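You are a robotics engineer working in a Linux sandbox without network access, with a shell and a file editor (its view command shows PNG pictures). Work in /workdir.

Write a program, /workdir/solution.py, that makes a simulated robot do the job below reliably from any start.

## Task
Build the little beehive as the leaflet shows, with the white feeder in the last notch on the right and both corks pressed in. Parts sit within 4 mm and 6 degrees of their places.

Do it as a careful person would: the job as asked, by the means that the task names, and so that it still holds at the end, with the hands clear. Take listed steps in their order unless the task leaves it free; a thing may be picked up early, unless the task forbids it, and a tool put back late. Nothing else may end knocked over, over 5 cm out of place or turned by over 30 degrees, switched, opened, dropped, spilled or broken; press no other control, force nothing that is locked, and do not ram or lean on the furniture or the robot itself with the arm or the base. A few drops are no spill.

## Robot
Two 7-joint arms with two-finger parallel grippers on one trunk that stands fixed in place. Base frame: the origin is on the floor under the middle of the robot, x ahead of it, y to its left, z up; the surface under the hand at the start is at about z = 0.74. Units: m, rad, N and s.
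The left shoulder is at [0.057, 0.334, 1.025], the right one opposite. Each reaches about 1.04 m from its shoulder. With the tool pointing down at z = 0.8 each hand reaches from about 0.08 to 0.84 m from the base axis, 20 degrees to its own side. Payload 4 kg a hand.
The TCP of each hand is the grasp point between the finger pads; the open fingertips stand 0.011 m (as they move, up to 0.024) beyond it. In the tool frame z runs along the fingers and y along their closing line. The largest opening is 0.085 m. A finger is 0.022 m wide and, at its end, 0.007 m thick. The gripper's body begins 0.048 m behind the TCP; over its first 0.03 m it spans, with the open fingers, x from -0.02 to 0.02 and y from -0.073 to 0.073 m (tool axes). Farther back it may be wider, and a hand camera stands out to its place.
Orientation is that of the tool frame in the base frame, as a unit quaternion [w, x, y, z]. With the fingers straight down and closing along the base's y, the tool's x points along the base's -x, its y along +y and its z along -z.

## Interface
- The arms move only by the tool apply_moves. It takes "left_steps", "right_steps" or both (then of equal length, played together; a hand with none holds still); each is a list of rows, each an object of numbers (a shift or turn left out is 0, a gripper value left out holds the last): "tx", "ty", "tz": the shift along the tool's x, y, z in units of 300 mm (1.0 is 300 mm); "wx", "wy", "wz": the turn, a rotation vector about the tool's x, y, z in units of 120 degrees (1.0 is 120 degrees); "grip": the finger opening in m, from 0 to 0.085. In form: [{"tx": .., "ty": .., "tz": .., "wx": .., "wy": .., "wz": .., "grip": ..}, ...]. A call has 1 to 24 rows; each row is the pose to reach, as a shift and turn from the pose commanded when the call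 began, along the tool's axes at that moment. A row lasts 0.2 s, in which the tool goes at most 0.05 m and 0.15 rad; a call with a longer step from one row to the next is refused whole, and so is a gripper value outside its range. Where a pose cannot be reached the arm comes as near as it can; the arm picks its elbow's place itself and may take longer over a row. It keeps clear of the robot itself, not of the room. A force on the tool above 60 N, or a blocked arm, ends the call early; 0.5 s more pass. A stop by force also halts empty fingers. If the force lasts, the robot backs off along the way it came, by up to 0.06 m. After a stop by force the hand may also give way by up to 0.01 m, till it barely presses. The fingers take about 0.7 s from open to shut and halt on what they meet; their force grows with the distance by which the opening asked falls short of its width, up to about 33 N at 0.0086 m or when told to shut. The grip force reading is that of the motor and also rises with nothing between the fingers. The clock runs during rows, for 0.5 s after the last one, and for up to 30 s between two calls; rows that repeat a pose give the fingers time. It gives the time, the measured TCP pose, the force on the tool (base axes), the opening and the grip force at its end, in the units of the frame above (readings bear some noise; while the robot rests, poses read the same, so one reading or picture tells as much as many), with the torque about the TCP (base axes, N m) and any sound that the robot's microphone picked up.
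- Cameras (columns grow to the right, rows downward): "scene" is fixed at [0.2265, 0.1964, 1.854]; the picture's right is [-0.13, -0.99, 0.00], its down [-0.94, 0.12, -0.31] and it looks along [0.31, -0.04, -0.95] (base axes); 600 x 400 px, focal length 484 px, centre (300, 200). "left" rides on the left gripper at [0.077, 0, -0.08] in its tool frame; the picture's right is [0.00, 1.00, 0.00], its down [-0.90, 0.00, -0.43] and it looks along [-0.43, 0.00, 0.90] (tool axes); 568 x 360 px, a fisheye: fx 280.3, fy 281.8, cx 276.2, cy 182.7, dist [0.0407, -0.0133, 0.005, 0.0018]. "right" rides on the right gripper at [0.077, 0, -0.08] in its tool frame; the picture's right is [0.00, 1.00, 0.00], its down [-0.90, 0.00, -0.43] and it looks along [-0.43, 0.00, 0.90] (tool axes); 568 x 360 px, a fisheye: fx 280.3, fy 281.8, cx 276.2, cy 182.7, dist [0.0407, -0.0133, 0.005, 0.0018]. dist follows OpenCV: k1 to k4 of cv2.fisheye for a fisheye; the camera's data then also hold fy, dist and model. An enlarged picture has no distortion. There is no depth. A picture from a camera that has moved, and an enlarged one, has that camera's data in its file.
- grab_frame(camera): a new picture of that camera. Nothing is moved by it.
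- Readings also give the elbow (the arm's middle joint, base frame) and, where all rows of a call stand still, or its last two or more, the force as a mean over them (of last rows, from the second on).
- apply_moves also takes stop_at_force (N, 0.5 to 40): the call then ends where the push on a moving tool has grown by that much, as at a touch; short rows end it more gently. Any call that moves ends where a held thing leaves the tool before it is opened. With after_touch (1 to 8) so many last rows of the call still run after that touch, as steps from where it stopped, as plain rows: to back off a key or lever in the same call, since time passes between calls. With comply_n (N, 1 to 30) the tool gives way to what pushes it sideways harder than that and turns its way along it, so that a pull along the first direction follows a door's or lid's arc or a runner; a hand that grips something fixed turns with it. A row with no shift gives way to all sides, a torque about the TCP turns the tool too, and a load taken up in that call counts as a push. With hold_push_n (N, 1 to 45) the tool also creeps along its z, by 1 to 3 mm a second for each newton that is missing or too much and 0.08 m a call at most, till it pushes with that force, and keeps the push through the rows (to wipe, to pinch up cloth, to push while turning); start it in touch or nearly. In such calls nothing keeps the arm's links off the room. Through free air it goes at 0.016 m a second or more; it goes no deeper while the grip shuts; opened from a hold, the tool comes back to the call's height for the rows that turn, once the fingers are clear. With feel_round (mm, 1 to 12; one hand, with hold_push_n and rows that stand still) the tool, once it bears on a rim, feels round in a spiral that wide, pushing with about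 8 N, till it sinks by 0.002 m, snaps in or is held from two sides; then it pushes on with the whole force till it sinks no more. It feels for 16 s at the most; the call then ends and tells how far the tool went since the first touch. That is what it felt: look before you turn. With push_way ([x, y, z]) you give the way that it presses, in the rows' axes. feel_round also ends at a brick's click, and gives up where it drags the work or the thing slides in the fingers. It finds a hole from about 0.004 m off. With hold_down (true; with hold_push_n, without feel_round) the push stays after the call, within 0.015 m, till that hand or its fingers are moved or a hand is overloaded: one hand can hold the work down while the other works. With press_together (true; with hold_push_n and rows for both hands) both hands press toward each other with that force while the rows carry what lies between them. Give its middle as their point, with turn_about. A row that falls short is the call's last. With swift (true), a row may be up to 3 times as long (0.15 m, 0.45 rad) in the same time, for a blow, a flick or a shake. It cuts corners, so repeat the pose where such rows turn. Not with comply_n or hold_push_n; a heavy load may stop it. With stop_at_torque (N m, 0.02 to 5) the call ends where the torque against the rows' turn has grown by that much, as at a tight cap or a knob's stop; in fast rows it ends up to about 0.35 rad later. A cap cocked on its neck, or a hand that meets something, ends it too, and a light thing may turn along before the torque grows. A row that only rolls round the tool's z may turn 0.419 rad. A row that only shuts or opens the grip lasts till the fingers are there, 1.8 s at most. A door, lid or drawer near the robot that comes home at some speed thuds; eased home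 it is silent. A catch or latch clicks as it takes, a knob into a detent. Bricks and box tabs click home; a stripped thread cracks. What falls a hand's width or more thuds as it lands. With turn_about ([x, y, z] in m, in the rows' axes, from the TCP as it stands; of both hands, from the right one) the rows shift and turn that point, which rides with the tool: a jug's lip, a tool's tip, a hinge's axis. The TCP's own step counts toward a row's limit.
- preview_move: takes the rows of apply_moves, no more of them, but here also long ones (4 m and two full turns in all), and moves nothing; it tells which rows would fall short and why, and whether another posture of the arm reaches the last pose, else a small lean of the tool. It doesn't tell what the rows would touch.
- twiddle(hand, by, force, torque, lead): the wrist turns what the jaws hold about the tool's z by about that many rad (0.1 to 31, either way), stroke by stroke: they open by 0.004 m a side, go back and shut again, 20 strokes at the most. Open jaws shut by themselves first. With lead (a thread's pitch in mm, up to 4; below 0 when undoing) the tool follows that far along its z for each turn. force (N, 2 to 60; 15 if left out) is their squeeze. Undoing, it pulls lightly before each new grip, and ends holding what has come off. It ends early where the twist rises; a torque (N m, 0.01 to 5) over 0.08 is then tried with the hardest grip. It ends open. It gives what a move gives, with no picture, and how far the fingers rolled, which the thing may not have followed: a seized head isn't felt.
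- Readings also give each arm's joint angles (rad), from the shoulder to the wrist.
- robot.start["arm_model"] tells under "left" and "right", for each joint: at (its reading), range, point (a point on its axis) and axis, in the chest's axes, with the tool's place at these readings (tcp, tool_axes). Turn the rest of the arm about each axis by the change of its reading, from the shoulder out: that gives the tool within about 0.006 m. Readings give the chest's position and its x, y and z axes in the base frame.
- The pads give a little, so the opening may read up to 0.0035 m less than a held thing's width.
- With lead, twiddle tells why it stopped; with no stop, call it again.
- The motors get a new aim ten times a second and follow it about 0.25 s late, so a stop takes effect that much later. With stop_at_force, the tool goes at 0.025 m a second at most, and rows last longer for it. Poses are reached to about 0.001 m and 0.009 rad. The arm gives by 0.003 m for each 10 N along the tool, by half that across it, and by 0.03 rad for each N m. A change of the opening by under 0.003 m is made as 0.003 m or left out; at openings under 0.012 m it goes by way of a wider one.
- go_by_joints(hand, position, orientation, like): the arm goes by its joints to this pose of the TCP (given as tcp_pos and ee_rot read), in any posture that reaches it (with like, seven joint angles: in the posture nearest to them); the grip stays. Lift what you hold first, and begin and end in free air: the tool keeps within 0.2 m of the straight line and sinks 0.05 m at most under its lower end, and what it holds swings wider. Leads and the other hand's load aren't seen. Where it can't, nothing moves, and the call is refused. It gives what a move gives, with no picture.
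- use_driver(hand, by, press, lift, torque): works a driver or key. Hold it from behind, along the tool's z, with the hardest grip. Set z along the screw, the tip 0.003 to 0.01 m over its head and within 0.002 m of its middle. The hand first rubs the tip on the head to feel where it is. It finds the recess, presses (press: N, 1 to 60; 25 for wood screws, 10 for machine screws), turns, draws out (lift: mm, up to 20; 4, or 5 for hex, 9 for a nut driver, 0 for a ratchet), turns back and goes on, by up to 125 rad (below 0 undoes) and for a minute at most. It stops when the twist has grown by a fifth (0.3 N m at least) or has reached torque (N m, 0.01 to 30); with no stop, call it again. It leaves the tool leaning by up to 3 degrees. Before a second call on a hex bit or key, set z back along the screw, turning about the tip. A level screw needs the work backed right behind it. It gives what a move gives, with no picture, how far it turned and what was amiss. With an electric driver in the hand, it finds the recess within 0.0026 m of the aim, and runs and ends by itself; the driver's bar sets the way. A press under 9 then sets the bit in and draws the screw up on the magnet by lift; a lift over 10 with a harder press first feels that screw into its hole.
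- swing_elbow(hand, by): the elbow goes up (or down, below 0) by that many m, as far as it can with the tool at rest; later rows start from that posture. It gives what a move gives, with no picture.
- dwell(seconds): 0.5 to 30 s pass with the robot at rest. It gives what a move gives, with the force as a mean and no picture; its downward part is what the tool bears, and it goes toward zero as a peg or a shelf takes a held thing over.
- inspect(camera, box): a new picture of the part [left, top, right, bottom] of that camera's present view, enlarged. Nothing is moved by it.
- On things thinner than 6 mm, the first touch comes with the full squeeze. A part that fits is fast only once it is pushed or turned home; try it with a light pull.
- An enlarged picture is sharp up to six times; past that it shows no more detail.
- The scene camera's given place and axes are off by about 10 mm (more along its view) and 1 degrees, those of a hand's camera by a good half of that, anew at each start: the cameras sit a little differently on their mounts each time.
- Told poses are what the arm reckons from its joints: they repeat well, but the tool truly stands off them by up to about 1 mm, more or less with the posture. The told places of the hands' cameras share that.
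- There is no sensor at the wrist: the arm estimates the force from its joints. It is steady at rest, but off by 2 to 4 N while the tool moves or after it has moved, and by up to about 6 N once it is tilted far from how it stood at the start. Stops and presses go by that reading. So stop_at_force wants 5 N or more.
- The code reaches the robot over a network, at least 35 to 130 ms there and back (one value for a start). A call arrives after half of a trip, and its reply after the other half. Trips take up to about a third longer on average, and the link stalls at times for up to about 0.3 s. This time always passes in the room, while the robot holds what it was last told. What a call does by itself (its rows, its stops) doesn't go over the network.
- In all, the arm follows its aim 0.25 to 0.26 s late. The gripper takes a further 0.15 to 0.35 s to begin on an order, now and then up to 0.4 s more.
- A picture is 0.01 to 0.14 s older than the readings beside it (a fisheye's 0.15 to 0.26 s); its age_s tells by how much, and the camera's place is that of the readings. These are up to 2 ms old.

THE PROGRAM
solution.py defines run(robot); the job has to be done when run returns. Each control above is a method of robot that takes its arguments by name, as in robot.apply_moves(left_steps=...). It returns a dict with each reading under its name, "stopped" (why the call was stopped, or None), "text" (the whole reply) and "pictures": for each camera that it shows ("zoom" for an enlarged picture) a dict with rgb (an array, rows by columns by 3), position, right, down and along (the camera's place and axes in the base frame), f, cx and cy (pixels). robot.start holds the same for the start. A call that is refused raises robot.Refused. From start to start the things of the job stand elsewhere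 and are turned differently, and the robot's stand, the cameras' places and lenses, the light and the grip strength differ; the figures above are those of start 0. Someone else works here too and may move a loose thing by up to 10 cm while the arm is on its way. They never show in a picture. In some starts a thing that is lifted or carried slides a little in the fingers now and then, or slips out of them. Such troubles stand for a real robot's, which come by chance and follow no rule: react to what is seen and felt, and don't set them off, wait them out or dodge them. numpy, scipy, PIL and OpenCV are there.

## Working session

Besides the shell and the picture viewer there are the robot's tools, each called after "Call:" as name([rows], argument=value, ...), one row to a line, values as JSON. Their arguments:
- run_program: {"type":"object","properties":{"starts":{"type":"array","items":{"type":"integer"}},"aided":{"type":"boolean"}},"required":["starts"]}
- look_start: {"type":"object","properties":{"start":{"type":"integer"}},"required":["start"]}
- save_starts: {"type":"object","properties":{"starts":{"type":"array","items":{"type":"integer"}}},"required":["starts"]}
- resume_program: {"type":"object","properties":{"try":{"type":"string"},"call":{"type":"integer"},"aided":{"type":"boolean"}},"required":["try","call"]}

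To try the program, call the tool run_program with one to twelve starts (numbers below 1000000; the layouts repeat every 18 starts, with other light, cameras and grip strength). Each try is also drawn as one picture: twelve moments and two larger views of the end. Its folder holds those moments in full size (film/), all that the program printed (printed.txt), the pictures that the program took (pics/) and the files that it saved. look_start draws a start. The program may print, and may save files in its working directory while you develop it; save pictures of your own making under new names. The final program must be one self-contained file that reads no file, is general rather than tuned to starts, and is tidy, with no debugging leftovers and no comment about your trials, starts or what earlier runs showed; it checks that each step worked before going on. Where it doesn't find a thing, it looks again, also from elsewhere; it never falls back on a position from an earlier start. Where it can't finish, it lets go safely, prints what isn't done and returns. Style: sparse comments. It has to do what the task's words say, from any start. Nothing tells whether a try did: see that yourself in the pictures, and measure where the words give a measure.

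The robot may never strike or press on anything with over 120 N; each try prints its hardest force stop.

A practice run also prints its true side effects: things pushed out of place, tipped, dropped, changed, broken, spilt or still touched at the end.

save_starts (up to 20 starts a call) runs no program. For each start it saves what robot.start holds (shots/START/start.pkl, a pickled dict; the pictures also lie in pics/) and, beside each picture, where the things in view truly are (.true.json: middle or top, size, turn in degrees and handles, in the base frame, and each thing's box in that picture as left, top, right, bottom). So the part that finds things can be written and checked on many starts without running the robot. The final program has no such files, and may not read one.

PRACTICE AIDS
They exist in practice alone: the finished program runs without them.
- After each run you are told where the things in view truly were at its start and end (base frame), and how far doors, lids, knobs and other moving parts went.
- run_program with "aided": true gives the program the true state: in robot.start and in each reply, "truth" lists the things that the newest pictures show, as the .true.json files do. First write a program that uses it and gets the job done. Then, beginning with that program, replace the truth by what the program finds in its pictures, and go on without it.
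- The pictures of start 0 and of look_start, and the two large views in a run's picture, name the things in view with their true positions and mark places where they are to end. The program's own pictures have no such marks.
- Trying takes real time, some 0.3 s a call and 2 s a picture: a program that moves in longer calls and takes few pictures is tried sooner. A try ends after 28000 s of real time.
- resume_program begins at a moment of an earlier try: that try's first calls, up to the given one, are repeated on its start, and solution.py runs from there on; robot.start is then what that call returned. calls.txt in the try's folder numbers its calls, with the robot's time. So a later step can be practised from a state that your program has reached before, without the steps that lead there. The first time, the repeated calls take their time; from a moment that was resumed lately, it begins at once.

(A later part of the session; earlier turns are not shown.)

View /workdir/v/m.png

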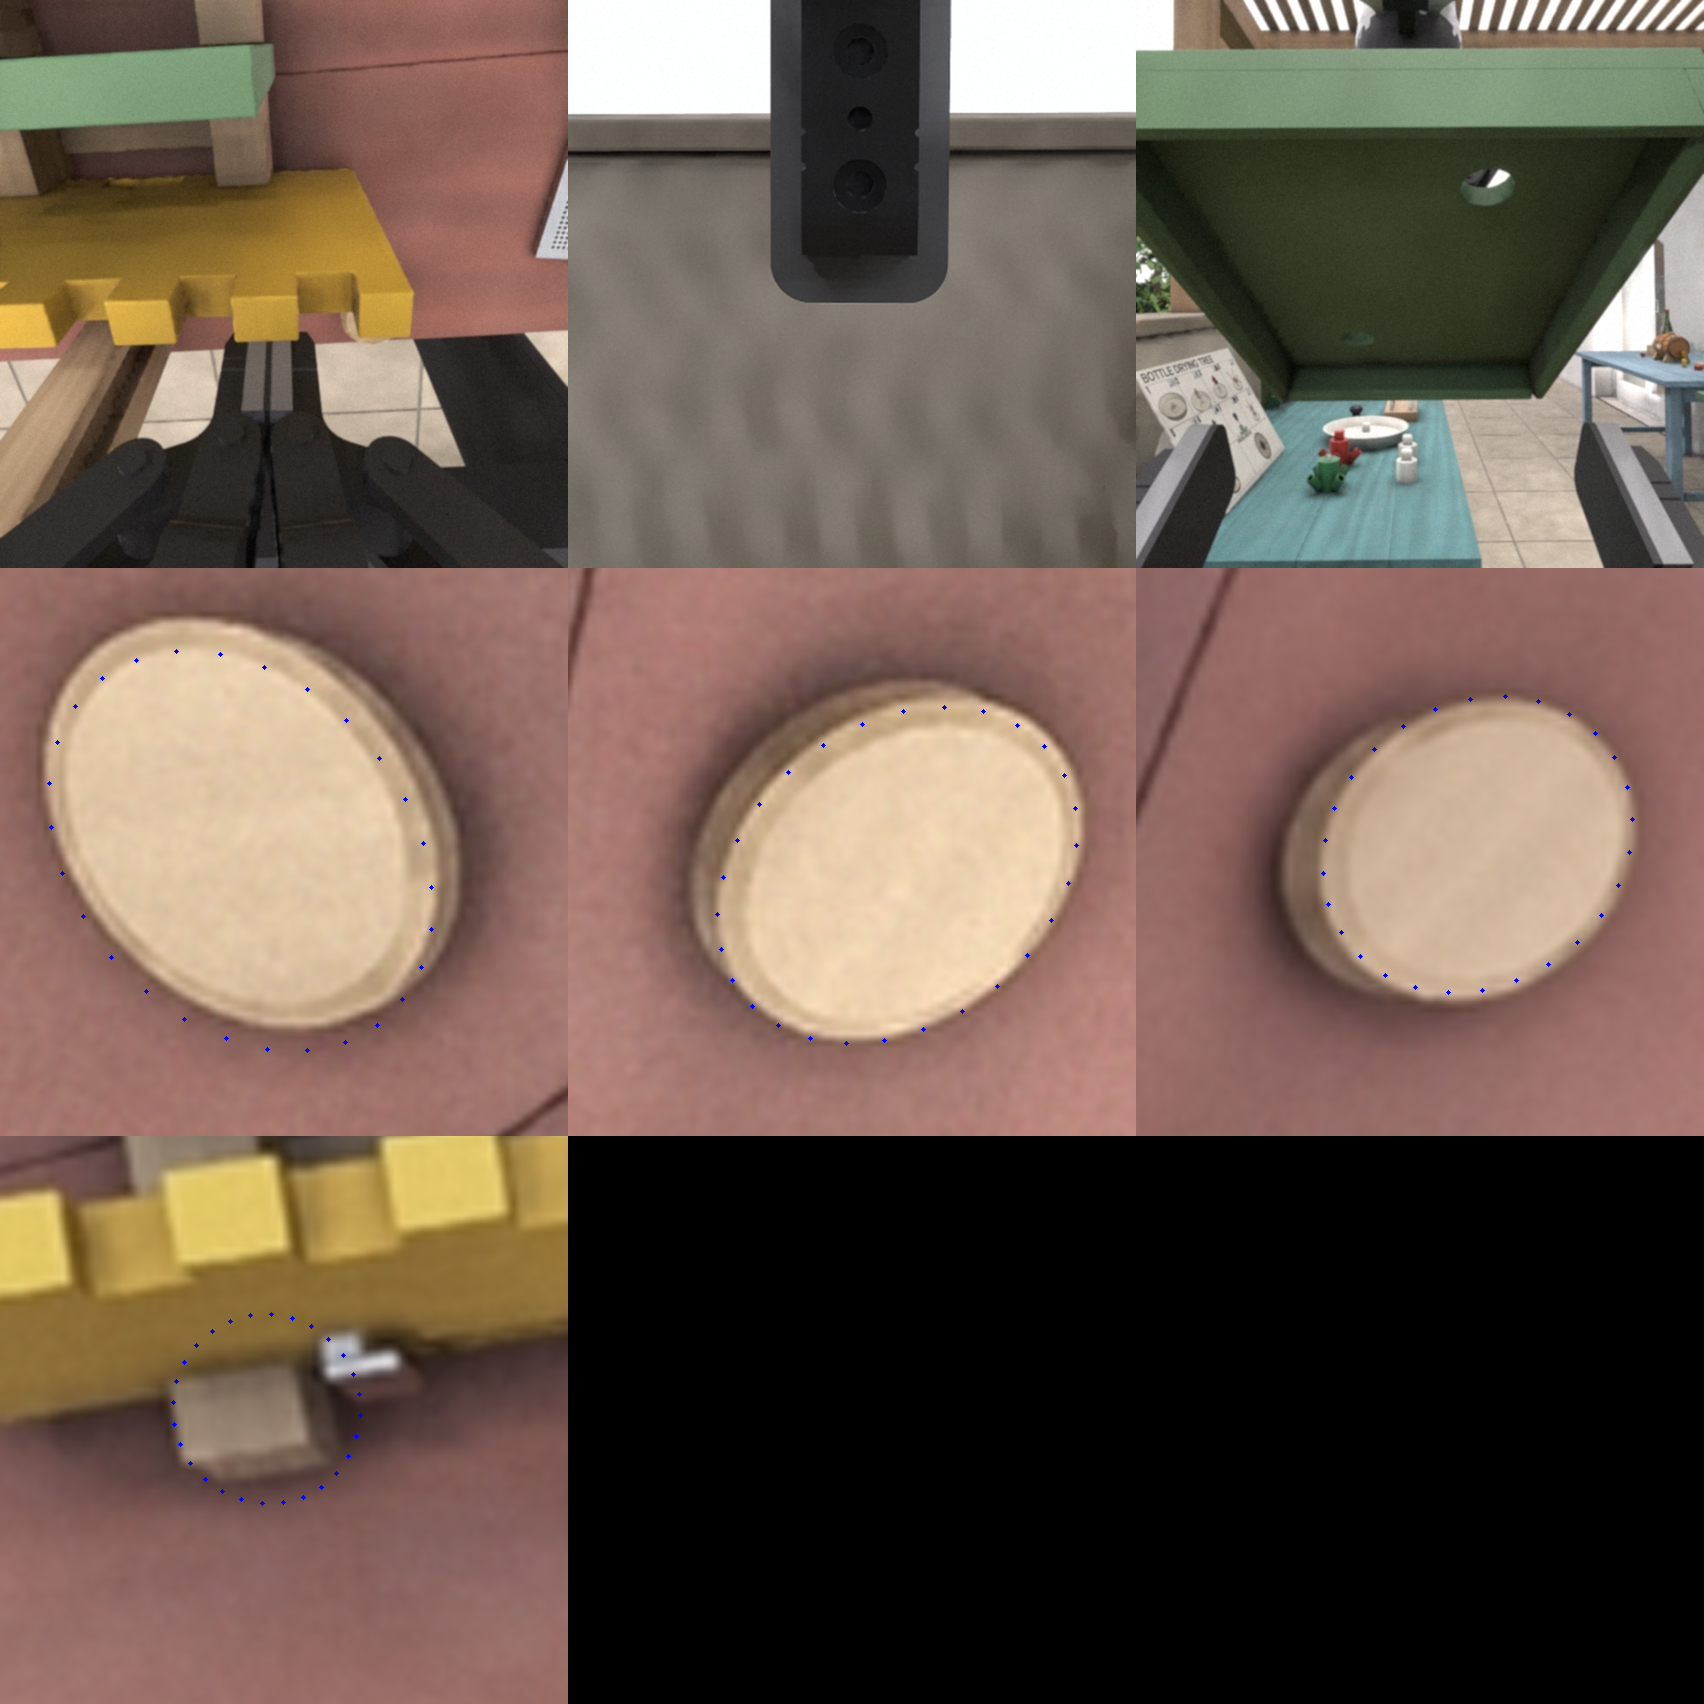

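```bash
cd /workdir; ls; ls src; wc -l src/*; cat build.sh
```

```text
__pycache__
build.sh
dev.py
meas.py
mock.py
mont.py
mounts.pkl
mounts0.pkl
pics
runs
sheet.py
shots
solution.py
src
start0
t1.py
t2.py
t3.py
t4.py
t5.py
t6.py
t7.py
t8.py
t8b.py
t9.py
th0.pkl
v
a_base.py
b2_kit.py
b_shapes.py
c_fit.py
d_find.py
dev0.py
e_arm.py
f_survey.py
m0.py
x1.py
x2.py
x3.py
z_dev.py
   92 src/a_base.py
   79 src/b2_kit.py
  163 src/b_shapes.py
  364 src/c_fit.py
  213 src/d_find.py
   85 src/dev0.py
  200 src/e_arm.py
   62 src/f_survey.py
   19 src/m0.py
   27 src/x1.py
   27 src/x2.py
   41 src/x3.py
   17 src/z_dev.py
 1389 total
#!/bin/bash
# build.sh dev|final [modules]
mode=$1; shift
mods=${@:-a_base b_shapes b2_kit c_fit d_find e_arm f_bench g_plan h_build}
if [ $mode = dev ]; then (for m in $mods z_dev; do cat src/$m.py; done) > solution.py
else (for m in $mods; do cat src/$m.py; done) | grep -v '# DEV' > solution.py; fi
python3 -m py_compile solution.py && wc -l solution.py
```

```bash
cd /workdir; cat src/a_base.py src/b_shapes.py src/b2_kit.py
```

```text
"""Builds the little beehive: finds the parts by fitting their shapes to pictures and sets them in one by one."""
import itertools
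import time
from functools import cached_property, lru_cache

import cv2
import numpy as np
from scipy import ndimage
from scipy.optimize import least_squares
from scipy.spatial import cKDTree
from scipy.spatial.transform import Rotation

MM = 0.001
PI = np.pi
TABLE = 0.74
HANDS = ("left", "right")
EX, EY, EZ = np.eye(3)


# ---------------------------------------------------------------- poses

def pose(p=(0, 0, 0), R=None):
    T = np.eye(4)
    T[:3, 3] = p
    if R is not None:
        T[:3, :3] = R
    return T


def rot(v):
    return cv2.Rodrigues(np.asarray(v, float))[0]


def rotvec(R):
    return Rotation.from_matrix(R[:3, :3]).as_rotvec()


def at(x=0.0, y=0.0, z=0.0, yaw=0.0):
    """A pose given in millimetres."""
    return pose(np.array([x, y, z]) * MM, rot(EZ * yaw))


def turn(v):
    return pose(R=rot(v))


def inv(T):
    return pose(-T[:3, :3].T @ T[:3, 3], T[:3, :3].T)


def apply(T, points):
    return points @ T[:3, :3].T + T[:3, 3]


def shifted(T, d):
    return pose(T[:3, 3] + d, T[:3, :3])


def nudged(T, step, pivot):
    R = rot(step[3:])
    return pose(R @ (T[:3, 3] - pivot) + pivot + step[:3], R @ T[:3, :3])


def norm(v):
    return float(np.linalg.norm(v))


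def unit(v):
    return v / (np.linalg.norm(v, axis=-1, keepdims=True) + 1e-12)


def gap(A, B):
    return norm(A[:3, 3] - B[:3, 3]), norm(rotvec(A[:3, :3].T @ B[:3, :3]))


def yaw_of(T):
    return np.arctan2(T[1, 0], T[0, 0])


def wrap(a):
    return (a + PI) % (2 * PI) - PI


def thin(rows, count):
    return rows if len(rows) <= count else rows[np.random.default_rng(0).permutation(len(rows))[:count]]


def segment_distance(p, a, b):
    t = np.clip((p - a) @ (b - a) / ((b - a) @ (b - a) + 1e-12), 0, 1)
    return np.linalg.norm(p - a - t[..., None] * (b - a), axis=-1)


# ---------------------------------------------------------------- shapes (millimetres)

TOP, WOOD, GREEN, YELLOW, RED, WHITE, OTHER = (1 << k for k in range(7))
ANY = WOOD | GREEN | YELLOW | RED | WHITE | OTHER


def block(colour, x, y, z, holes=()):
    """Boxes that make up a block with square holes; a single number is a half width."""
    def span(*ranges):
        return np.array([(-r, r) if np.isscalar(r) else sorted(r) for r in ranges], float).T
    pieces = [span(x, y, z)]
    for hole in holes:
        h, kept = span(*hole), []
        for b in pieces:
            if np.any(h[0] >= b[1]) or np.any(h[1] <= b[0]):
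                kept.append(b)
                continue
            for axis, side in itertools.product((2, 0, 1), (0, 1)):
                if b[0, axis] < h[side, axis] < b[1, axis]:
                    kept.append(b.copy())
                    kept[-1][1 - side, axis] = b[side, axis] = h[side, axis]
        pieces = kept
    return [(b[0] * MM, b[1] * MM, colour) for b in pieces]


def around(c, r):
    return c - r, c + r


class Shape:
    """A union of boxes, with sample points on its edges and faces."""

    def __init__(self, boxes, rings=(), pitch=3.0, round_=False):
        self.lo, self.hi, self.colours = (np.array(a) for a in zip(*boxes))
        picks = np.array(list(itertools.product((False, True), repeat=3)))
        self.bound(np.where(picks, self.hi[:, None], self.lo[:, None]))
        if pitch:
            self.sample_edges(rings, pitch * MM, round_)
            self.sample_faces(2 * pitch * MM)
            self.skin = np.vstack([self.edge[::3], thin(self.face, 250)])
            self.slack = np.zeros(len(self.skin))

    def bound(self, corners):
        lo, hi = corners.min((0, 1)), corners.max((0, 1))
        self.corners, self.middle, self.half, self.radius = corners, (lo + hi) / 2, (hi - lo) / 2, norm(hi - lo) / 2

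    @cached_property
    def outward(self):
        """Which face points have nothing of the shape in front of them."""
        return ~np.any([self.inside(self.face + far * self.normal) for far in np.arange(0.002, 0.05, 0.0035)], axis=0)

    def inside(self, p):
        p = p[..., None, :]
        return ((p > self.lo) & (p < self.hi)).all(-1).any(-1)

    def sample_edges(self, rings, pitch, round_):
        points, ways = [], []
        for a in () if round_ else range(3):
            b, c = (a + 1) % 3, (a + 2) % 3
            cuts = np.unique(np.r_[self.lo[:, a], self.hi[:, a]].round(6))
            lines = {(u, v) for lo, hi in zip(self.lo.round(6), self.hi.round(6))
                     for u in (lo[b], hi[b]) for v in (lo[c], hi[c])}
            for u, v in sorted(lines):
                probe = np.zeros((4, len(cuts) - 1, 3))
                probe[..., a] = (cuts[1:] + cuts[:-1]) / 2
                probe[..., b] = u + 1e-5 * np.array([[1], [1], [-1], [-1]])
                probe[..., c] = v + 1e-5 * np.array([[1], [-1], [1], [-1]])
                change = np.diff(np.r_[0, self.inside(probe).sum(0) == 1, 0].astype(int))
                for start, end in zip(cuts[change > 0], cuts[change < 0]):
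                    n = max(1, round((end - start) / pitch))
                    p = np.zeros((n, 3))
                    p[:, a], p[:, b], p[:, c] = start + (np.arange(n) + 0.5) * (end - start) / n, u, v
                    points.append(p)
                    ways.append(np.tile(np.eye(3)[a], (n, 1)))
        for x, y, z, r in rings:
            t = np.linspace(0, 2 * PI, 28, endpoint=False)
            points.append(np.c_[x + r * np.cos(t), y + r * np.sin(t), z + 0 * t] * MM)
            ways.append(np.c_[-np.sin(t), np.cos(t), 0 * t])
        self.edge, self.way = np.vstack(points), np.vstack(ways)

    def sample_faces(self, pitch):
        points, normals, colours = [], [], []
        for (lo, hi, colour), a, side in itertools.product(zip(self.lo, self.hi, self.colours), range(3), (-1, 1)):
            counts = np.maximum(1, np.round((hi - lo) / pitch)).astype(int)
            ticks = [l + (np.arange(n) + 0.5001) * (h - l) / n for l, h, n in zip(lo, hi, counts)]
            ticks[a] = [hi[a] if side > 0 else lo[a]]
            normal = side * np.eye(3)[a]
            p = np.stack(np.meshgrid(*ticks), -1).reshape(-1, 3)
            p = p[~self.inside(p + 1e-5 * normal)]
            points.append(p)
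            normals.append(np.tile(normal, (len(p), 1)))
            colours += [colour] * len(p)
        self.face, self.normal, self.tint = np.vstack(points), np.vstack(normals), np.array(colours)

    def hides(self, eye, points, grow=0.0):
        """Which sight lines from the eye to the points pass through the shape."""
        ray = points - eye
        step = 1 / np.where(np.abs(ray) < 1e-9, 1e-9, ray)
        last = 1 - 0.0008 / np.linalg.norm(ray, axis=1)

        def crossed(lo, hi, rows):
            a, b = (lo - grow - eye) * step[rows, None], (hi + grow - eye) * step[rows, None]
            enter, leave = np.minimum(a, b).max(2), np.maximum(a, b).min(2)
            return ((enter < leave - 1e-6) & (enter < last[rows, None]) & (leave > 0)).any(1)
        hit = crossed(self.middle - self.half, self.middle + self.half, slice(None))
        hit[hit] = crossed(self.lo, self.hi, hit.copy())
        return hit

    def distance(self, points):
        d = np.maximum(self.lo - points[:, None], points[:, None] - self.hi)
        return (np.linalg.norm(np.maximum(d, 0), axis=2) + np.minimum(d.max(2), 0)).min(1)


class Group(Shape):
    """Bodies that move as one, in the frame of the first."""

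    def __init__(self, bodies):
        self.members = [b.put(inv(bodies[0].T) @ b.T) for b in bodies]
        corners, self.edge, self.face = (np.concatenate([apply(m.T, getattr(m.shape, name)) for m in self.members])
                                         for name in ("corners", "edge", "face"))
        self.way, self.normal = (np.concatenate([getattr(m.shape, name) @ m.T[:3, :3].T for m in self.members])
                                 for name in ("way", "normal"))
        self.tint = np.concatenate([m.shape.tint for m in self.members])
        self.bound(corners)

    def inside(self, p):
        return np.any([m.shape.inside(apply(inv(m.T), p)) for m in self.members], axis=0)

    def hides(self, eye, points, grow=0.0):
        hit = np.zeros(len(points), bool)
        for m in self.members[::-1]:
            hit[~hit] = m.shape.hides(apply(inv(m.T), eye), apply(inv(m.T), points[~hit]), grow)
        return hit


class Body:
    def __init__(self, kind, T, shape=None):
        self.kind, self.T, self.shape = kind, T, shape or SHAPES[kind]
        self.quality = 0.0

    @property
    def middle(self):
        return apply(self.T, self.shape.middle)

    @property
    def bottom(self):
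        return apply(self.T, self.shape.corners)[..., 2].min()

    def put(self, T):
        return Body(self.kind, T, self.shape)


def joined(bodies):
    return Body(bodies[0].kind, bodies[0].T, Group(bodies) if len(bodies) > 1 else bodies[0].shape)


def carry(bodies, T):
    """Moves the first body to a pose, and the others with it."""
    change = T @ inv(bodies[0].T)
    for body in bodies:
        body.T = change @ body.T


CORNERS = ((1, 1), (-1, 1), (-1, -1), (1, -1))
NOTCHES = (-70, -42, -14, 14, 42, 70)
DECK = 26
STRIP_SOCKETS, STRIP_SLOT = (-120, -58, 4, 66), 124


def kit():
    teeth = [(around(x, 6.8), 7, (90, 101)) for x in NOTCHES]
    sockets = [(around(97 * a, 8.35), around(68 * b, 8.35), (11, 27)) for a, b in CORNERS]
    grooves = [((-16, -8), (-3.5, 9.5), 200), ((-3.5, 9.5), (-16, -8), 200)]
    slots = [(99, around(y, 6.9), (6, 40)) for y in (-75, -25, 25, 75)]

    def hanger(colour, holes=()):
        ends = [((6 * a, 12 * a), (64 * b, 78 * b), 20) for a, b in CORNERS]
        return block(colour, 11, 77, (-9, 0), [*ends, *holes]) + block(colour, 5.9, 15.8, (0, 16.5))
    return {
        "floor": Shape(block(WOOD, 118, 89, (0, DECK), [(56, 36, (21.5, 27)), (46, 26.5, 30), *sockets])
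                       + block(YELLOW, 46, (-125, -89), (10, 18))),
        "screen": Shape(block(WHITE, 55, 35, (0, 3.4)) + block(WHITE, 21, 5.5, (3.4, 17)), pitch=2),
        "post": Shape(block(WOOD, 15, 15, (0, 120), grooves) + block(WOOD, 8, 8, (-14, 0)), pitch=2),
        "side": Shape(block(GREEN, 59.4, 6, (0, 100)), pitch=2),
        "back": Shape(block(GREEN, 88.4, 6, (0, 100), teeth)),
        "front": Shape(block(YELLOW, 88.4, 6, (0, 100), [*teeth, (16, 7, (4, 16))])
                       + block(OTHER, 29, (-12, -6), (4, 33.5), [(18, 20, 40), (23.2, 10, 40)])),
        "gate": Shape(block(RED, 22.5, (-3.1, 0), (0, 68), [(around(x, 3.55), 9, (6, 14.8)) for x in (-11, 0, 11)])
                      + block(RED, 8.9, (-17.6, -3.1), (51.2, 67.2)), pitch=1.5),
        "frame": Shape(hanger(WOOD) + block(WOOD, 7.7, 50, (-80, -9), [(9, 44, (-74, 0))])
                       + block(YELLOW, 2, 44, (-74, -9))),
        "feeder": Shape(hanger(WHITE, [(6.8, (20 * s, 43 * s), 30) for s in (1, -1)]) + block(WHITE, 10.5, 50, (-80, -9))),
        "roof": Shape(block(GREEN, 122, 93, (0, 34), [(114, 85, 26)]) + block(WOOD, 40, 8, (34, 54)),
                      rings=[(70 * s, 34 * s, 34, 10.3) for s in (1, -1)]),
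        "cork": Shape(block(WOOD, 10.5, 10.5, (14, 28)) + block(WOOD, 7, 7, (0, 14)),
                      rings=[(0, 0, 28, 14.6)], pitch=2, round_=True),
        "strip": Shape(block(WOOD, 145, 30, (0, 30), [*((around(x, 8.7), 8.7, (15, 31)) for x in STRIP_SOCKETS),
                                                      (around(STRIP_SLOT, 2.1), 23.2, (8, 31))])),
        "rack": Shape(block(WOOD, 55, 96, (0, 30), [(35, 99, 40), *slots])),
        "stand": Shape(block(WOOD, 125, 76, (0, 90), [(130, 66, (10, 99))])),
        "leaflet": Shape(block(WHITE, 208, (0, 300), (-1.5, 0)), pitch=6),
    }


SHAPES = kit()


def fingertip(opening):
    """How far the fingertips stand beyond the TCP."""
    return np.sqrt(0.05715 ** 2 - (opening / 2 - 0.005) ** 2) - 0.0322


@lru_cache(None)
def hand_shape(opening_mm, camera):
    half, tip = opening_mm / 2, fingertip(opening_mm * MM) / MM
    boxes = block(OTHER, 20, 43, (-100, -47)) + block(OTHER, 38, 38, (-300, -100))
    if camera:
        boxes += (block(OTHER, (-56, 96), 16, (-120, -80), [((-34, 60), 20, (-100, 0))])
                  + block(OTHER, (38, 80), 45, (-165, -132)))
    for s in (1, -1):
        boxes += (block(OTHER, 11, (s * half, s * (half + 7)), (tip - 38, tip - 2))
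                  + block(OTHER, 9, (s * half, s * (half + 7)), (tip - 2, tip))
                  + block(OTHER, 7.5, (s * (half + 7), s * (half + 13)), (tip - 38, tip - 6))
                  + block(OTHER, 18, (s * half, s * (half + 16)), (-50, tip - 38))
                  + block(OTHER, 15, (s * (half + 16), s * (half + 34)), (tip - 56, tip - 41))
                  + block(OTHER, 15, (s * (half + 16), s * (0.66 * half + 47)), (tip - 72, tip - 56))
                  + block(OTHER, 15, (s * 40, s * (0.27 * half + 62)), (-95, tip - 72)))
    shape = Shape(boxes, pitch=0)
    skin, slack = [], []
    for lo, hi in zip(shape.lo, shape.hi):
        pitch, extra = (0.006, 0) if hi[2] > -0.01 else (0.011, 0.002) if hi[2] > -0.09 else (0.02, 0.008)
        grid = np.stack(np.meshgrid(*[np.linspace(l, h, int((h - l) / pitch) + 2) for l, h in zip(lo, hi)]), -1)
        skin.append(grid[((grid == lo) | (grid == hi)).any(-1)])
        slack += [extra] * len(skin[-1])
    shape.skin, shape.slack = np.vstack(skin), np.array(slack)
    return shape


def hand_at(T, opening, camera=True):
    return Body("hand", T, hand_shape(round(opening / MM), camera))
```

```bash
cd /workdir; cat src/c_fit.py
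```

```text
# ---------------------------------------------------------------- pictures

TABLE_HUE = np.array([0.35, 0.10])
HUES = ((TOP, 0.35, 0.10), (TOP, 0.29, 0.07), (WOOD, 0.2, 0.23), (WOOD, 0.11, 0.16), (GREEN, -0.17, 0.28),
        (YELLOW, 0.2, 0.62), (YELLOW, 0.05, 0.5), (RED, 0.62, 0.05), (WHITE, 0, 0), (OTHER, -0.3, -0.03))


def hue_of(rgb):
    logs = np.log(rgb + 6.0)
    return logs[..., :2] - logs[..., 1:]


def hue_table():
    hues = np.array(HUES)
    grid = np.stack(np.meshgrid(*[np.arange(256) / 100 - 0.8] * 2, indexing="ij"), -1)
    return hues[np.linalg.norm(grid[..., None, :] - hues[:, 1:], axis=-1).argmin(-1), 0].astype(np.uint8)


HUE_TABLE = hue_table()


def pick(image, uv, how=cv2.INTER_LINEAR):
    return cv2.remap(image, np.asarray(uv, np.float32), None, how, borderMode=cv2.BORDER_REPLICATE)


class Camera:
    """What is learnt of a camera: its true pose in its told one, and its colour cast."""

    def __init__(self):
        self.mount, self.cast = np.eye(4), np.zeros(2)

    def balance(self, images):
        pixels = np.vstack([cv2.blur(image, (5, 5))[::5, ::5].reshape(-1, 3) for image in images])
        hues, centre = hue_of(pixels[pixels.max(1) > 60].astype(float)), TABLE_HUE + [0.03, 0]
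        for radius in (0.16, 0.13, 0.1, 0.08, 0.06):
            near = np.linalg.norm(hues - centre, axis=1) < radius
            if near.any():
                centre = np.median(hues[near], axis=0)
        self.cast = centre - TABLE_HUE


class View:
    """A pinhole picture; blinds are the robot's own parts that may stand in it."""

    def __init__(self, picture, camera, blinds=()):
        self.rgb = picture["rgb"]
        self.f, self.centre = picture["f"], np.array([picture["cx"], picture["cy"]]) - 0.5
        u, _, vt = np.linalg.svd(np.array([picture["right"], picture["down"], picture["along"]]).T)
        self.told = pose(picture["position"], u @ vt)
        self.camera, self.blinds, self.slip = camera, list(blinds), np.eye(4)
        self.size = np.array(self.rgb.shape[1::-1])

    @property
    def T(self):
        return self.told @ self.camera.mount @ self.slip

    @cached_property
    def smooth(self):
        return cv2.GaussianBlur(self.rgb.astype(np.float32), (0, 0), 0.7)

    @cached_property
    def labels(self):
        soft = cv2.GaussianBlur(self.smooth, (0, 0), 0.9)
        index = np.clip((hue_of(soft) - self.camera.cast + 0.805) * 100, 0, 255).astype(np.uint8)
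        labels = HUE_TABLE[index[..., 0], index[..., 1]]
        labels[soft.max(2) < 22] = OTHER
        labels[(soft[..., 1] > 243) & (soft[..., 2] > 215)] = WOOD | WHITE
        return labels

    @cached_property
    def grain(self):
        """Edge strength and direction as a double-angle vector, sharp and blurred."""
        gx, gy = (cv2.Sobel(self.smooth, cv2.CV_32F, *d, scale=0.125) for d in ((1, 0), (0, 1)))
        field = np.dstack([(gx * gx - gy * gy).sum(2), 2 * (gx * gy).sum(2)])
        field /= np.linalg.norm(field, axis=2, keepdims=True) + 90
        return field, cv2.GaussianBlur(field, (0, 0), 2.5)

    def project(self, points):
        c = apply(inv(self.T), points)
        return c[..., :2] / np.maximum(c[..., 2:], 1e-3) * self.f + self.centre

    def within(self, uv, border=3):
        return ((uv > border) & (uv < self.size - 1 - border)).all(-1)

    def scale(self, point):
        return self.f / max(0.05, apply(inv(self.T), point)[2])

    def sees(self, points, bodies):
        eye = self.T[:3, 3]
        seen = self.within(self.project(points))
        if not seen.any():
            return seen
        middle = points.mean(0)
        spread = np.linalg.norm(points - middle, axis=1).max()
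        for grow, group in ((-2e-5, bodies), (0.002, self.blinds)):
            for body in group:
                if seen.any() and segment_distance(body.middle, eye, middle) < body.shape.radius + spread:
                    back = inv(body.T)
                    seen[seen] = ~body.shape.hides(apply(back, eye), apply(back, points[seen]), grow)
        return seen

    def cover(self, body):
        mask = np.zeros(self.rgb.shape[:2], np.uint8)
        corners = apply(body.T, body.shape.corners)
        ahead = (apply(inv(self.T), corners)[..., 2] > 0.01).all(1)
        for box in self.project(corners[ahead]):
            cv2.fillConvexPoly(mask, cv2.convexHull(box.round().astype(np.int32)), 255)
        return cv2.dilate(mask, np.ones((5, 5), np.uint8))

    def unexplained(self, bodies):
        """The labels, with 0 where the bodies or the robot account for them."""
        taken = np.zeros_like(self.labels)
        for body in bodies:
            taken |= self.cover(body) & np.uint8(np.bitwise_or.reduce(body.shape.tint) | OTHER)
        for blind in self.blinds:
            taken |= self.cover(blind)
        return self.labels * (self.labels & taken == 0)

    def tinted(self, points, tints):
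        return pick(self.labels, self.project(points), cv2.INTER_NEAREST) & tints > 0

    def edges_of(self, body, others):
        """The body's edge points that this picture should show clear of other edges."""
        points, ways = apply(body.T, body.shape.edge), body.shape.way @ body.T[:3, :3].T
        rows = np.flatnonzero(self.sees(points, [body, *others]))
        if len(rows) < 3:
            return rows[:0]
        points, ways = points[rows], ways[rows]
        uv = self.project(points)
        tangent = self.project(points + MM * ways) - uv
        length = np.linalg.norm(tangent, axis=1)
        tangent = unit(tangent)
        i, j = cKDTree(uv).query_pairs(max(4.0, 2.5 * np.median(length)), output_type="ndarray").T
        d = uv[j] - uv[i]
        close = np.abs(d[:, 0] * tangent[i, 1] - d[:, 1] * tangent[i, 0]) < 3
        close &= np.abs((tangent[i] * tangent[j]).sum(1)) > 0.9
        close &= np.linalg.norm(np.cross(points[j] - points[i], ways[i]), axis=1) > 1.4 * MM
        depth = np.linalg.norm(points - self.T[:3, 3], axis=1)
        i, j = i[close], j[close]
        blurred = length * depth / self.f < 0.2 * MM
        blurred[np.where(depth[i] - points[i, 2] > depth[j] - points[j, 2], i, j)] = True
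        return rows[~blurred]

    def faces_of(self, body, others):
        points = apply(body.T, body.shape.face)
        facing = (unit(self.T[:3, 3] - points) * (body.shape.normal @ body.T[:3, :3].T)).sum(1)
        rows = thin(np.flatnonzero((facing > 0.2) & (body.shape.tint != OTHER)), 120)
        return rows[self.sees(points[rows], [body, *others])] if len(rows) else rows

    def find_edges(self, points, ways, reach):
        """For each edge point: the picture's normal, and the offset and strength of the likeliest edge along it."""
        uv = self.project(points)
        tangent = self.project(points + MM * ways) - uv
        length = np.linalg.norm(tangent, axis=1, keepdims=True)
        normal = unit(tangent)[:, ::-1] * [-1, 1]
        tangent = unit(tangent) * np.clip(length, 0.7, 3)
        steps = np.arange(-np.ceil(reach) - 2, np.ceil(reach) + 2.5)
        grid = uv[:, None] + steps[:, None] * normal[:, None]
        profile = sum(pick(self.smooth, grid + k * tangent[:, None], cv2.INTER_CUBIC) for k in (-0.8, 0, 0.8)) / 3
        slope = np.linalg.norm(profile[:, 2:] - profile[:, :-2], axis=2) / 2
        before, here, after = slope[:, :-2], slope[:, 1:-1], slope[:, 2:]
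        merit = ((here >= before) & (here > after) & (here > 3)) * np.sqrt(np.minimum(here, 30))
        merit = merit * np.exp(-(steps[2:-2] / reach) ** 2)
        best = np.arange(len(uv)), merit.argmax(1)
        bend = np.minimum(before[best] - 2 * here[best] + after[best], -1e-6)
        offset = steps[2:-2][best[1]] + np.clip((before[best] - after[best]) / (2 * bend), -0.5, 0.5)
        return normal, offset, here[best] * (merit[best] > 0)

    def agreement(self, points, ways, blurred):
        uv = self.project(points)
        t = unit(self.project(points + MM * ways) - uv)
        g = pick(self.grain[blurred], uv)
        return g[..., 0] * (t[..., 1] ** 2 - t[..., 0] ** 2) - g[..., 1] * 2 * t[..., 0] * t[..., 1]


# ---------------------------------------------------------------- fitting shapes to pictures

def best_views(body, views, others, count):
    points = apply(body.T, thin(body.shape.face, 30))
    shares = np.array([v.sees(points, others).mean() for v in views])
    merit = shares * np.sqrt([v.scale(body.middle) for v in views])
    rays = unit(np.array([v.T[:3, 3] for v in views]) - body.middle)
    chosen = []
    while len(chosen) < count and (merit * (shares > 0.25)).max() > 0:
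        k = (merit * (shares > 0.25)).argmax()
        chosen.append(views[k])
        merit *= np.minimum(1, np.linalg.norm(rays - rays[k], axis=1) / 0.35 + 0.3)
        merit[k] = 0
    return chosen


def quality(body, views, others=()):
    """How well the pictures bear out the body's edges and colours, from 0 to 1."""
    edges, colours = [], []
    for view in views:
        rows = view.edges_of(body, others)
        if len(rows):
            points, ways = apply(body.T, body.shape.edge[rows]), body.shape.way[rows] @ body.T[:3, :3].T
            reach = max(2, 1.5 * MM * view.scale(body.middle))
            _, offset, strength = view.find_edges(points, ways, reach)
            aligned = np.clip(view.agreement(points[None], ways[None], False)[0] * 4, 0, 1)
            edges.append(aligned * (strength > 0) * np.exp(-(1.5 * offset / reach) ** 2))
        rows = view.faces_of(body, others)
        if len(rows):
            colours.append(view.tinted(apply(body.T, body.shape.face[None, rows]), body.shape.tint[rows])[0])
    if not edges or not colours:
        return 0.0
    edges = np.concatenate(edges)
    return edges.sum() / (len(edges) + 8) * min(1, np.concatenate(colours).mean() / 0.8)


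def polish(body, views, others, spread, axes=np.eye(3), pivot=None, rounds=5, first=200):
    """Random search for the pose whose edges and colours agree best; spread is its range about the given axes."""
    rng = np.random.default_rng(0)
    pivot = body.middle if pivot is None else pivot
    shape, start = body.shape, body.T
    shown = [(v, thin(v.edges_of(body, others), 90), thin(v.faces_of(body, others), 40)) for v in views]
    shown = [(v, e, f) for v, e, f in shown if len(e) and len(f)]
    if not shown:
        return
    spread = np.array(spread, float)
    elite = np.zeros((1, 6))
    for k in range(rounds):
        count = 160 if k else first
        fresh = elite[rng.integers(len(elite), size=count)] + rng.normal(size=(count, 6)) * spread * 0.5 ** k
        steps = np.vstack([elite, fresh])
        turns = Rotation.from_rotvec(steps[:, 3:] @ axes.T).as_matrix().transpose(0, 2, 1)
        shifts = (pivot + steps[:, :3] @ axes.T)[:, None]
        score = 0
        for view, e, f in shown:
            points = (apply(start, shape.edge[e]) - pivot) @ turns + shifts
            ways = shape.way[e] @ start[:3, :3].T @ turns
            tints = view.tinted((apply(start, shape.face[f]) - pivot) @ turns + shifts, shape.tint[f])
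            score = score + len(e) * (view.agreement(points, ways, k < rounds - 2).mean(1) + 0.6 * tints.mean(1))
        elite = steps[np.argsort(-score)[:8]]
    body.T = nudged(start, np.r_[axes @ elite[0, :3], axes @ elite[0, 3:]], pivot)


class Belief:
    """What is known of a body before a fit: a pose, and its doubt about a pivot along given axes."""

    def __init__(self, body, doubt, axes=np.eye(3), pivot=None, T=None):
        self.body, self.doubt, self.axes = body, np.array(doubt, float), axes
        self.T = body.T if T is None else T
        self.pivot = apply(self.T, body.shape.middle) if pivot is None else pivot

    def rows(self):
        D = self.T @ inv(self.body.T)
        weigh = np.kron(np.eye(2), self.axes.T) / self.doubt[:, None]
        return weigh, weigh @ np.r_[apply(D, self.pivot) - self.pivot, rotvec(D)]


def fit(beliefs, views, others=(), reaches=(3, 2, 1.2, 0.8, 0.8), loose=None):
    """Draws the bodies' edges onto the pictures' edges; loose gives the doubt of pictures that may move as well."""
    loose = loose or {}
    column = {id(x): 6 * k for k, x in enumerate([*beliefs, *loose])}
    bodies = [b.body for b in beliefs]
    others = [b for b in others if b not in bodies]
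    size, shown = 6 * len(column), []
    for k, reach in enumerate(reaches):
        if k in (0, len(reaches) // 2):
            shown = [(b, v, v.edges_of(b.body, [x for x in bodies if x is not b.body] + others))
                     for b in beliefs for v in views]
        H, g = np.zeros((size, size)), np.zeros(size)

        def add(keys, J, r):
            index = np.concatenate([column[id(key)] + np.arange(6) for key in keys])
            H[np.ix_(index, index)] += J.T @ J
            g[index] += J.T @ r
        for belief, view, rows in shown:
            if len(rows) < 3:
                continue
            body, C = belief.body, view.T
            points = apply(body.T, body.shape.edge[rows])
            c = apply(inv(C), points)
            pixels = max(1.8, reach * MM * view.f / np.median(c[:, 2]))
            normal, offset, strength = view.find_edges(points, body.shape.way[rows] @ body.T[:3, :3].T, pixels)
            weight = np.minimum(strength / 15, 1) / np.sqrt(1 + (offset / (0.3 * pixels)) ** 2) / (0.8 * pixels)
            local = np.c_[normal, -(normal * c[:, :2]).sum(1) / c[:, 2]] * (weight * view.f / c[:, 2])[:, None]
            world = local @ C[:3, :3].T
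            J = np.c_[world, np.cross(points - belief.pivot, world)]
            if view in loose:
                add((belief, view), np.c_[J, -local, -np.cross(c, local)], weight * offset)
            else:
                add((belief,), J, weight * offset)
        for belief in beliefs:
            add((belief,), *belief.rows())
        for view, doubt in loose.items():
            weigh = np.diag(1 / np.repeat(doubt, 3))
            add((view,), weigh, -weigh @ np.r_[view.slip[:3, 3], rotvec(view.slip)])
        step = np.linalg.solve(H, g).reshape(-1, 6)
        for belief, d in zip(beliefs, step):
            belief.body.T = nudged(belief.body.T, d, belief.pivot)
        for view, d in zip(loose, step[len(beliefs):]):
            view.slip = view.slip @ pose(d[:3], rot(d[3:]))


class ColourSpace:
    """For each cell over the table, the share of pictures that show a colour there, known bodies left aside."""

    def __init__(self, views, known, colours, cell=0.004):
        self.cell, self.origin = cell, np.array([0.1, -0.75, TABLE])
        nx, ny, nz = (np.array([1.05, 1.55, 0.18]) / cell).astype(int)
        counts = {c: np.zeros((nz, ny, nx), np.uint8) for c in colours}
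        total, top = np.zeros((nz, ny, nx), np.uint8), np.zeros((ny, nx), np.uint8)
        for view in views:
            labels = view.unexplained(known)
            P = np.array([[view.f, 0, view.centre[0]], [0, view.f, view.centre[1]], [0, 0, 1]]) @ inv(view.T)[:3]
            for k in range(nz):
                H = np.c_[P[:, :2] * cell, P @ np.r_[self.origin + EZ * k * cell, 1]]
                layer = cv2.warpPerspective(labels, H, (nx, ny), flags=cv2.INTER_NEAREST | cv2.WARP_INVERSE_MAP)
                total[k] += layer > 0
                for c in colours:
                    counts[c][k] += layer & c > 0
                if k == 0:
                    top |= cv2.erode(layer & TOP, np.ones((3, 3), np.uint8))
        self.share = {c: counts[c] / (total + np.float32(0.7)) for c in colours}
        patches = ndimage.label(top)[0]
        top[np.bincount(patches.ravel())[patches] * cell ** 2 < 0.002] = 0
        if top.any():
            cv2.fillConvexPoly(top, cv2.convexHull(cv2.findNonZero(top)), 1)
        self.inland = ndimage.distance_transform_edt(top) * cell

    def spots(self, mask):
        return self.origin + self.cell * np.c_[np.argwhere(mask)[:, ::-1], np.zeros(mask.sum())]

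    def propose(self, shape, rests, count):
        """The likeliest poses of a shape; rests are the poses it may have over the origin."""
        main = np.bincount(shape.tint[shape.outward]).argmax()
        nz, ny, nx = self.share[main].shape
        likely = ndimage.maximum_filter(self.share[main].max(0) > 0.45, int(2 * shape.half.min() / self.cell) + 3)
        likely = ndimage.binary_fill_holes(likely) & (self.inland > 0)
        stride = 1 if shape.radius < 0.12 else 2
        ys, xs = (stride * a for a in np.nonzero(likely[::stride, ::stride]))
        found = []
        for rest in rests:
            rise = shape.normal @ rest[2, :3]
            usable = shape.outward & (rise > -0.3) & (apply(rest, shape.face)[:, 2] < TABLE + nz * self.cell)
            inner = thin(np.flatnonzero(usable & (shape.tint != OTHER)), 160)
            outer = thin(np.flatnonzero(usable & (rise < 0.75)), 100)
            points = apply(rest, np.vstack([(shape.face - 0.001 * shape.normal)[inner],
                                            (shape.face + 0.009 * shape.normal)[outer]]))
            cells = np.round((points - EZ * TABLE) / self.cell).astype(int)
            offsets = (np.clip(cells[:, 2], 0, nz - 1) * ny + cells[:, 1]) * nx + cells[:, 0]
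            tints = np.r_[shape.tint[inner], [main] * len(outer)]
            weights = np.r_[np.full(len(inner), 1 / len(inner)), np.full(len(outer), -0.7 / len(outer))]
            spots = ys * nx + xs
            for step, kept in ((12, 2500), (4, 400), (1, 150)):
                score = sum(weights[r] * self.share[tints[r]].take(spots + offsets[r], mode="clip")
                            for r in range(0, len(offsets), step))
                order = np.argsort(-score)[:kept]
                spots, score = spots[order], score[order]
            found += [(merit, spot % nx, spot // nx, rest) for merit, spot in zip(score, spots) if merit > 0.12]
        poses, middles = [], np.full((1, 3), 9.0)
        for _, x, y, rest in sorted(found, key=lambda f: -f[0])[:6000]:
            T = shifted(rest, np.r_[self.origin[:2] + self.cell * np.array([x, y]), 0])
            if np.linalg.norm(middles - apply(T, shape.middle), axis=1).min() > max(0.02, 0.25 * shape.radius):
                poses.append(T)
                middles = np.vstack([middles, apply(T, shape.middle)])
                if len(poses) == count:
                    break
        return poses
```

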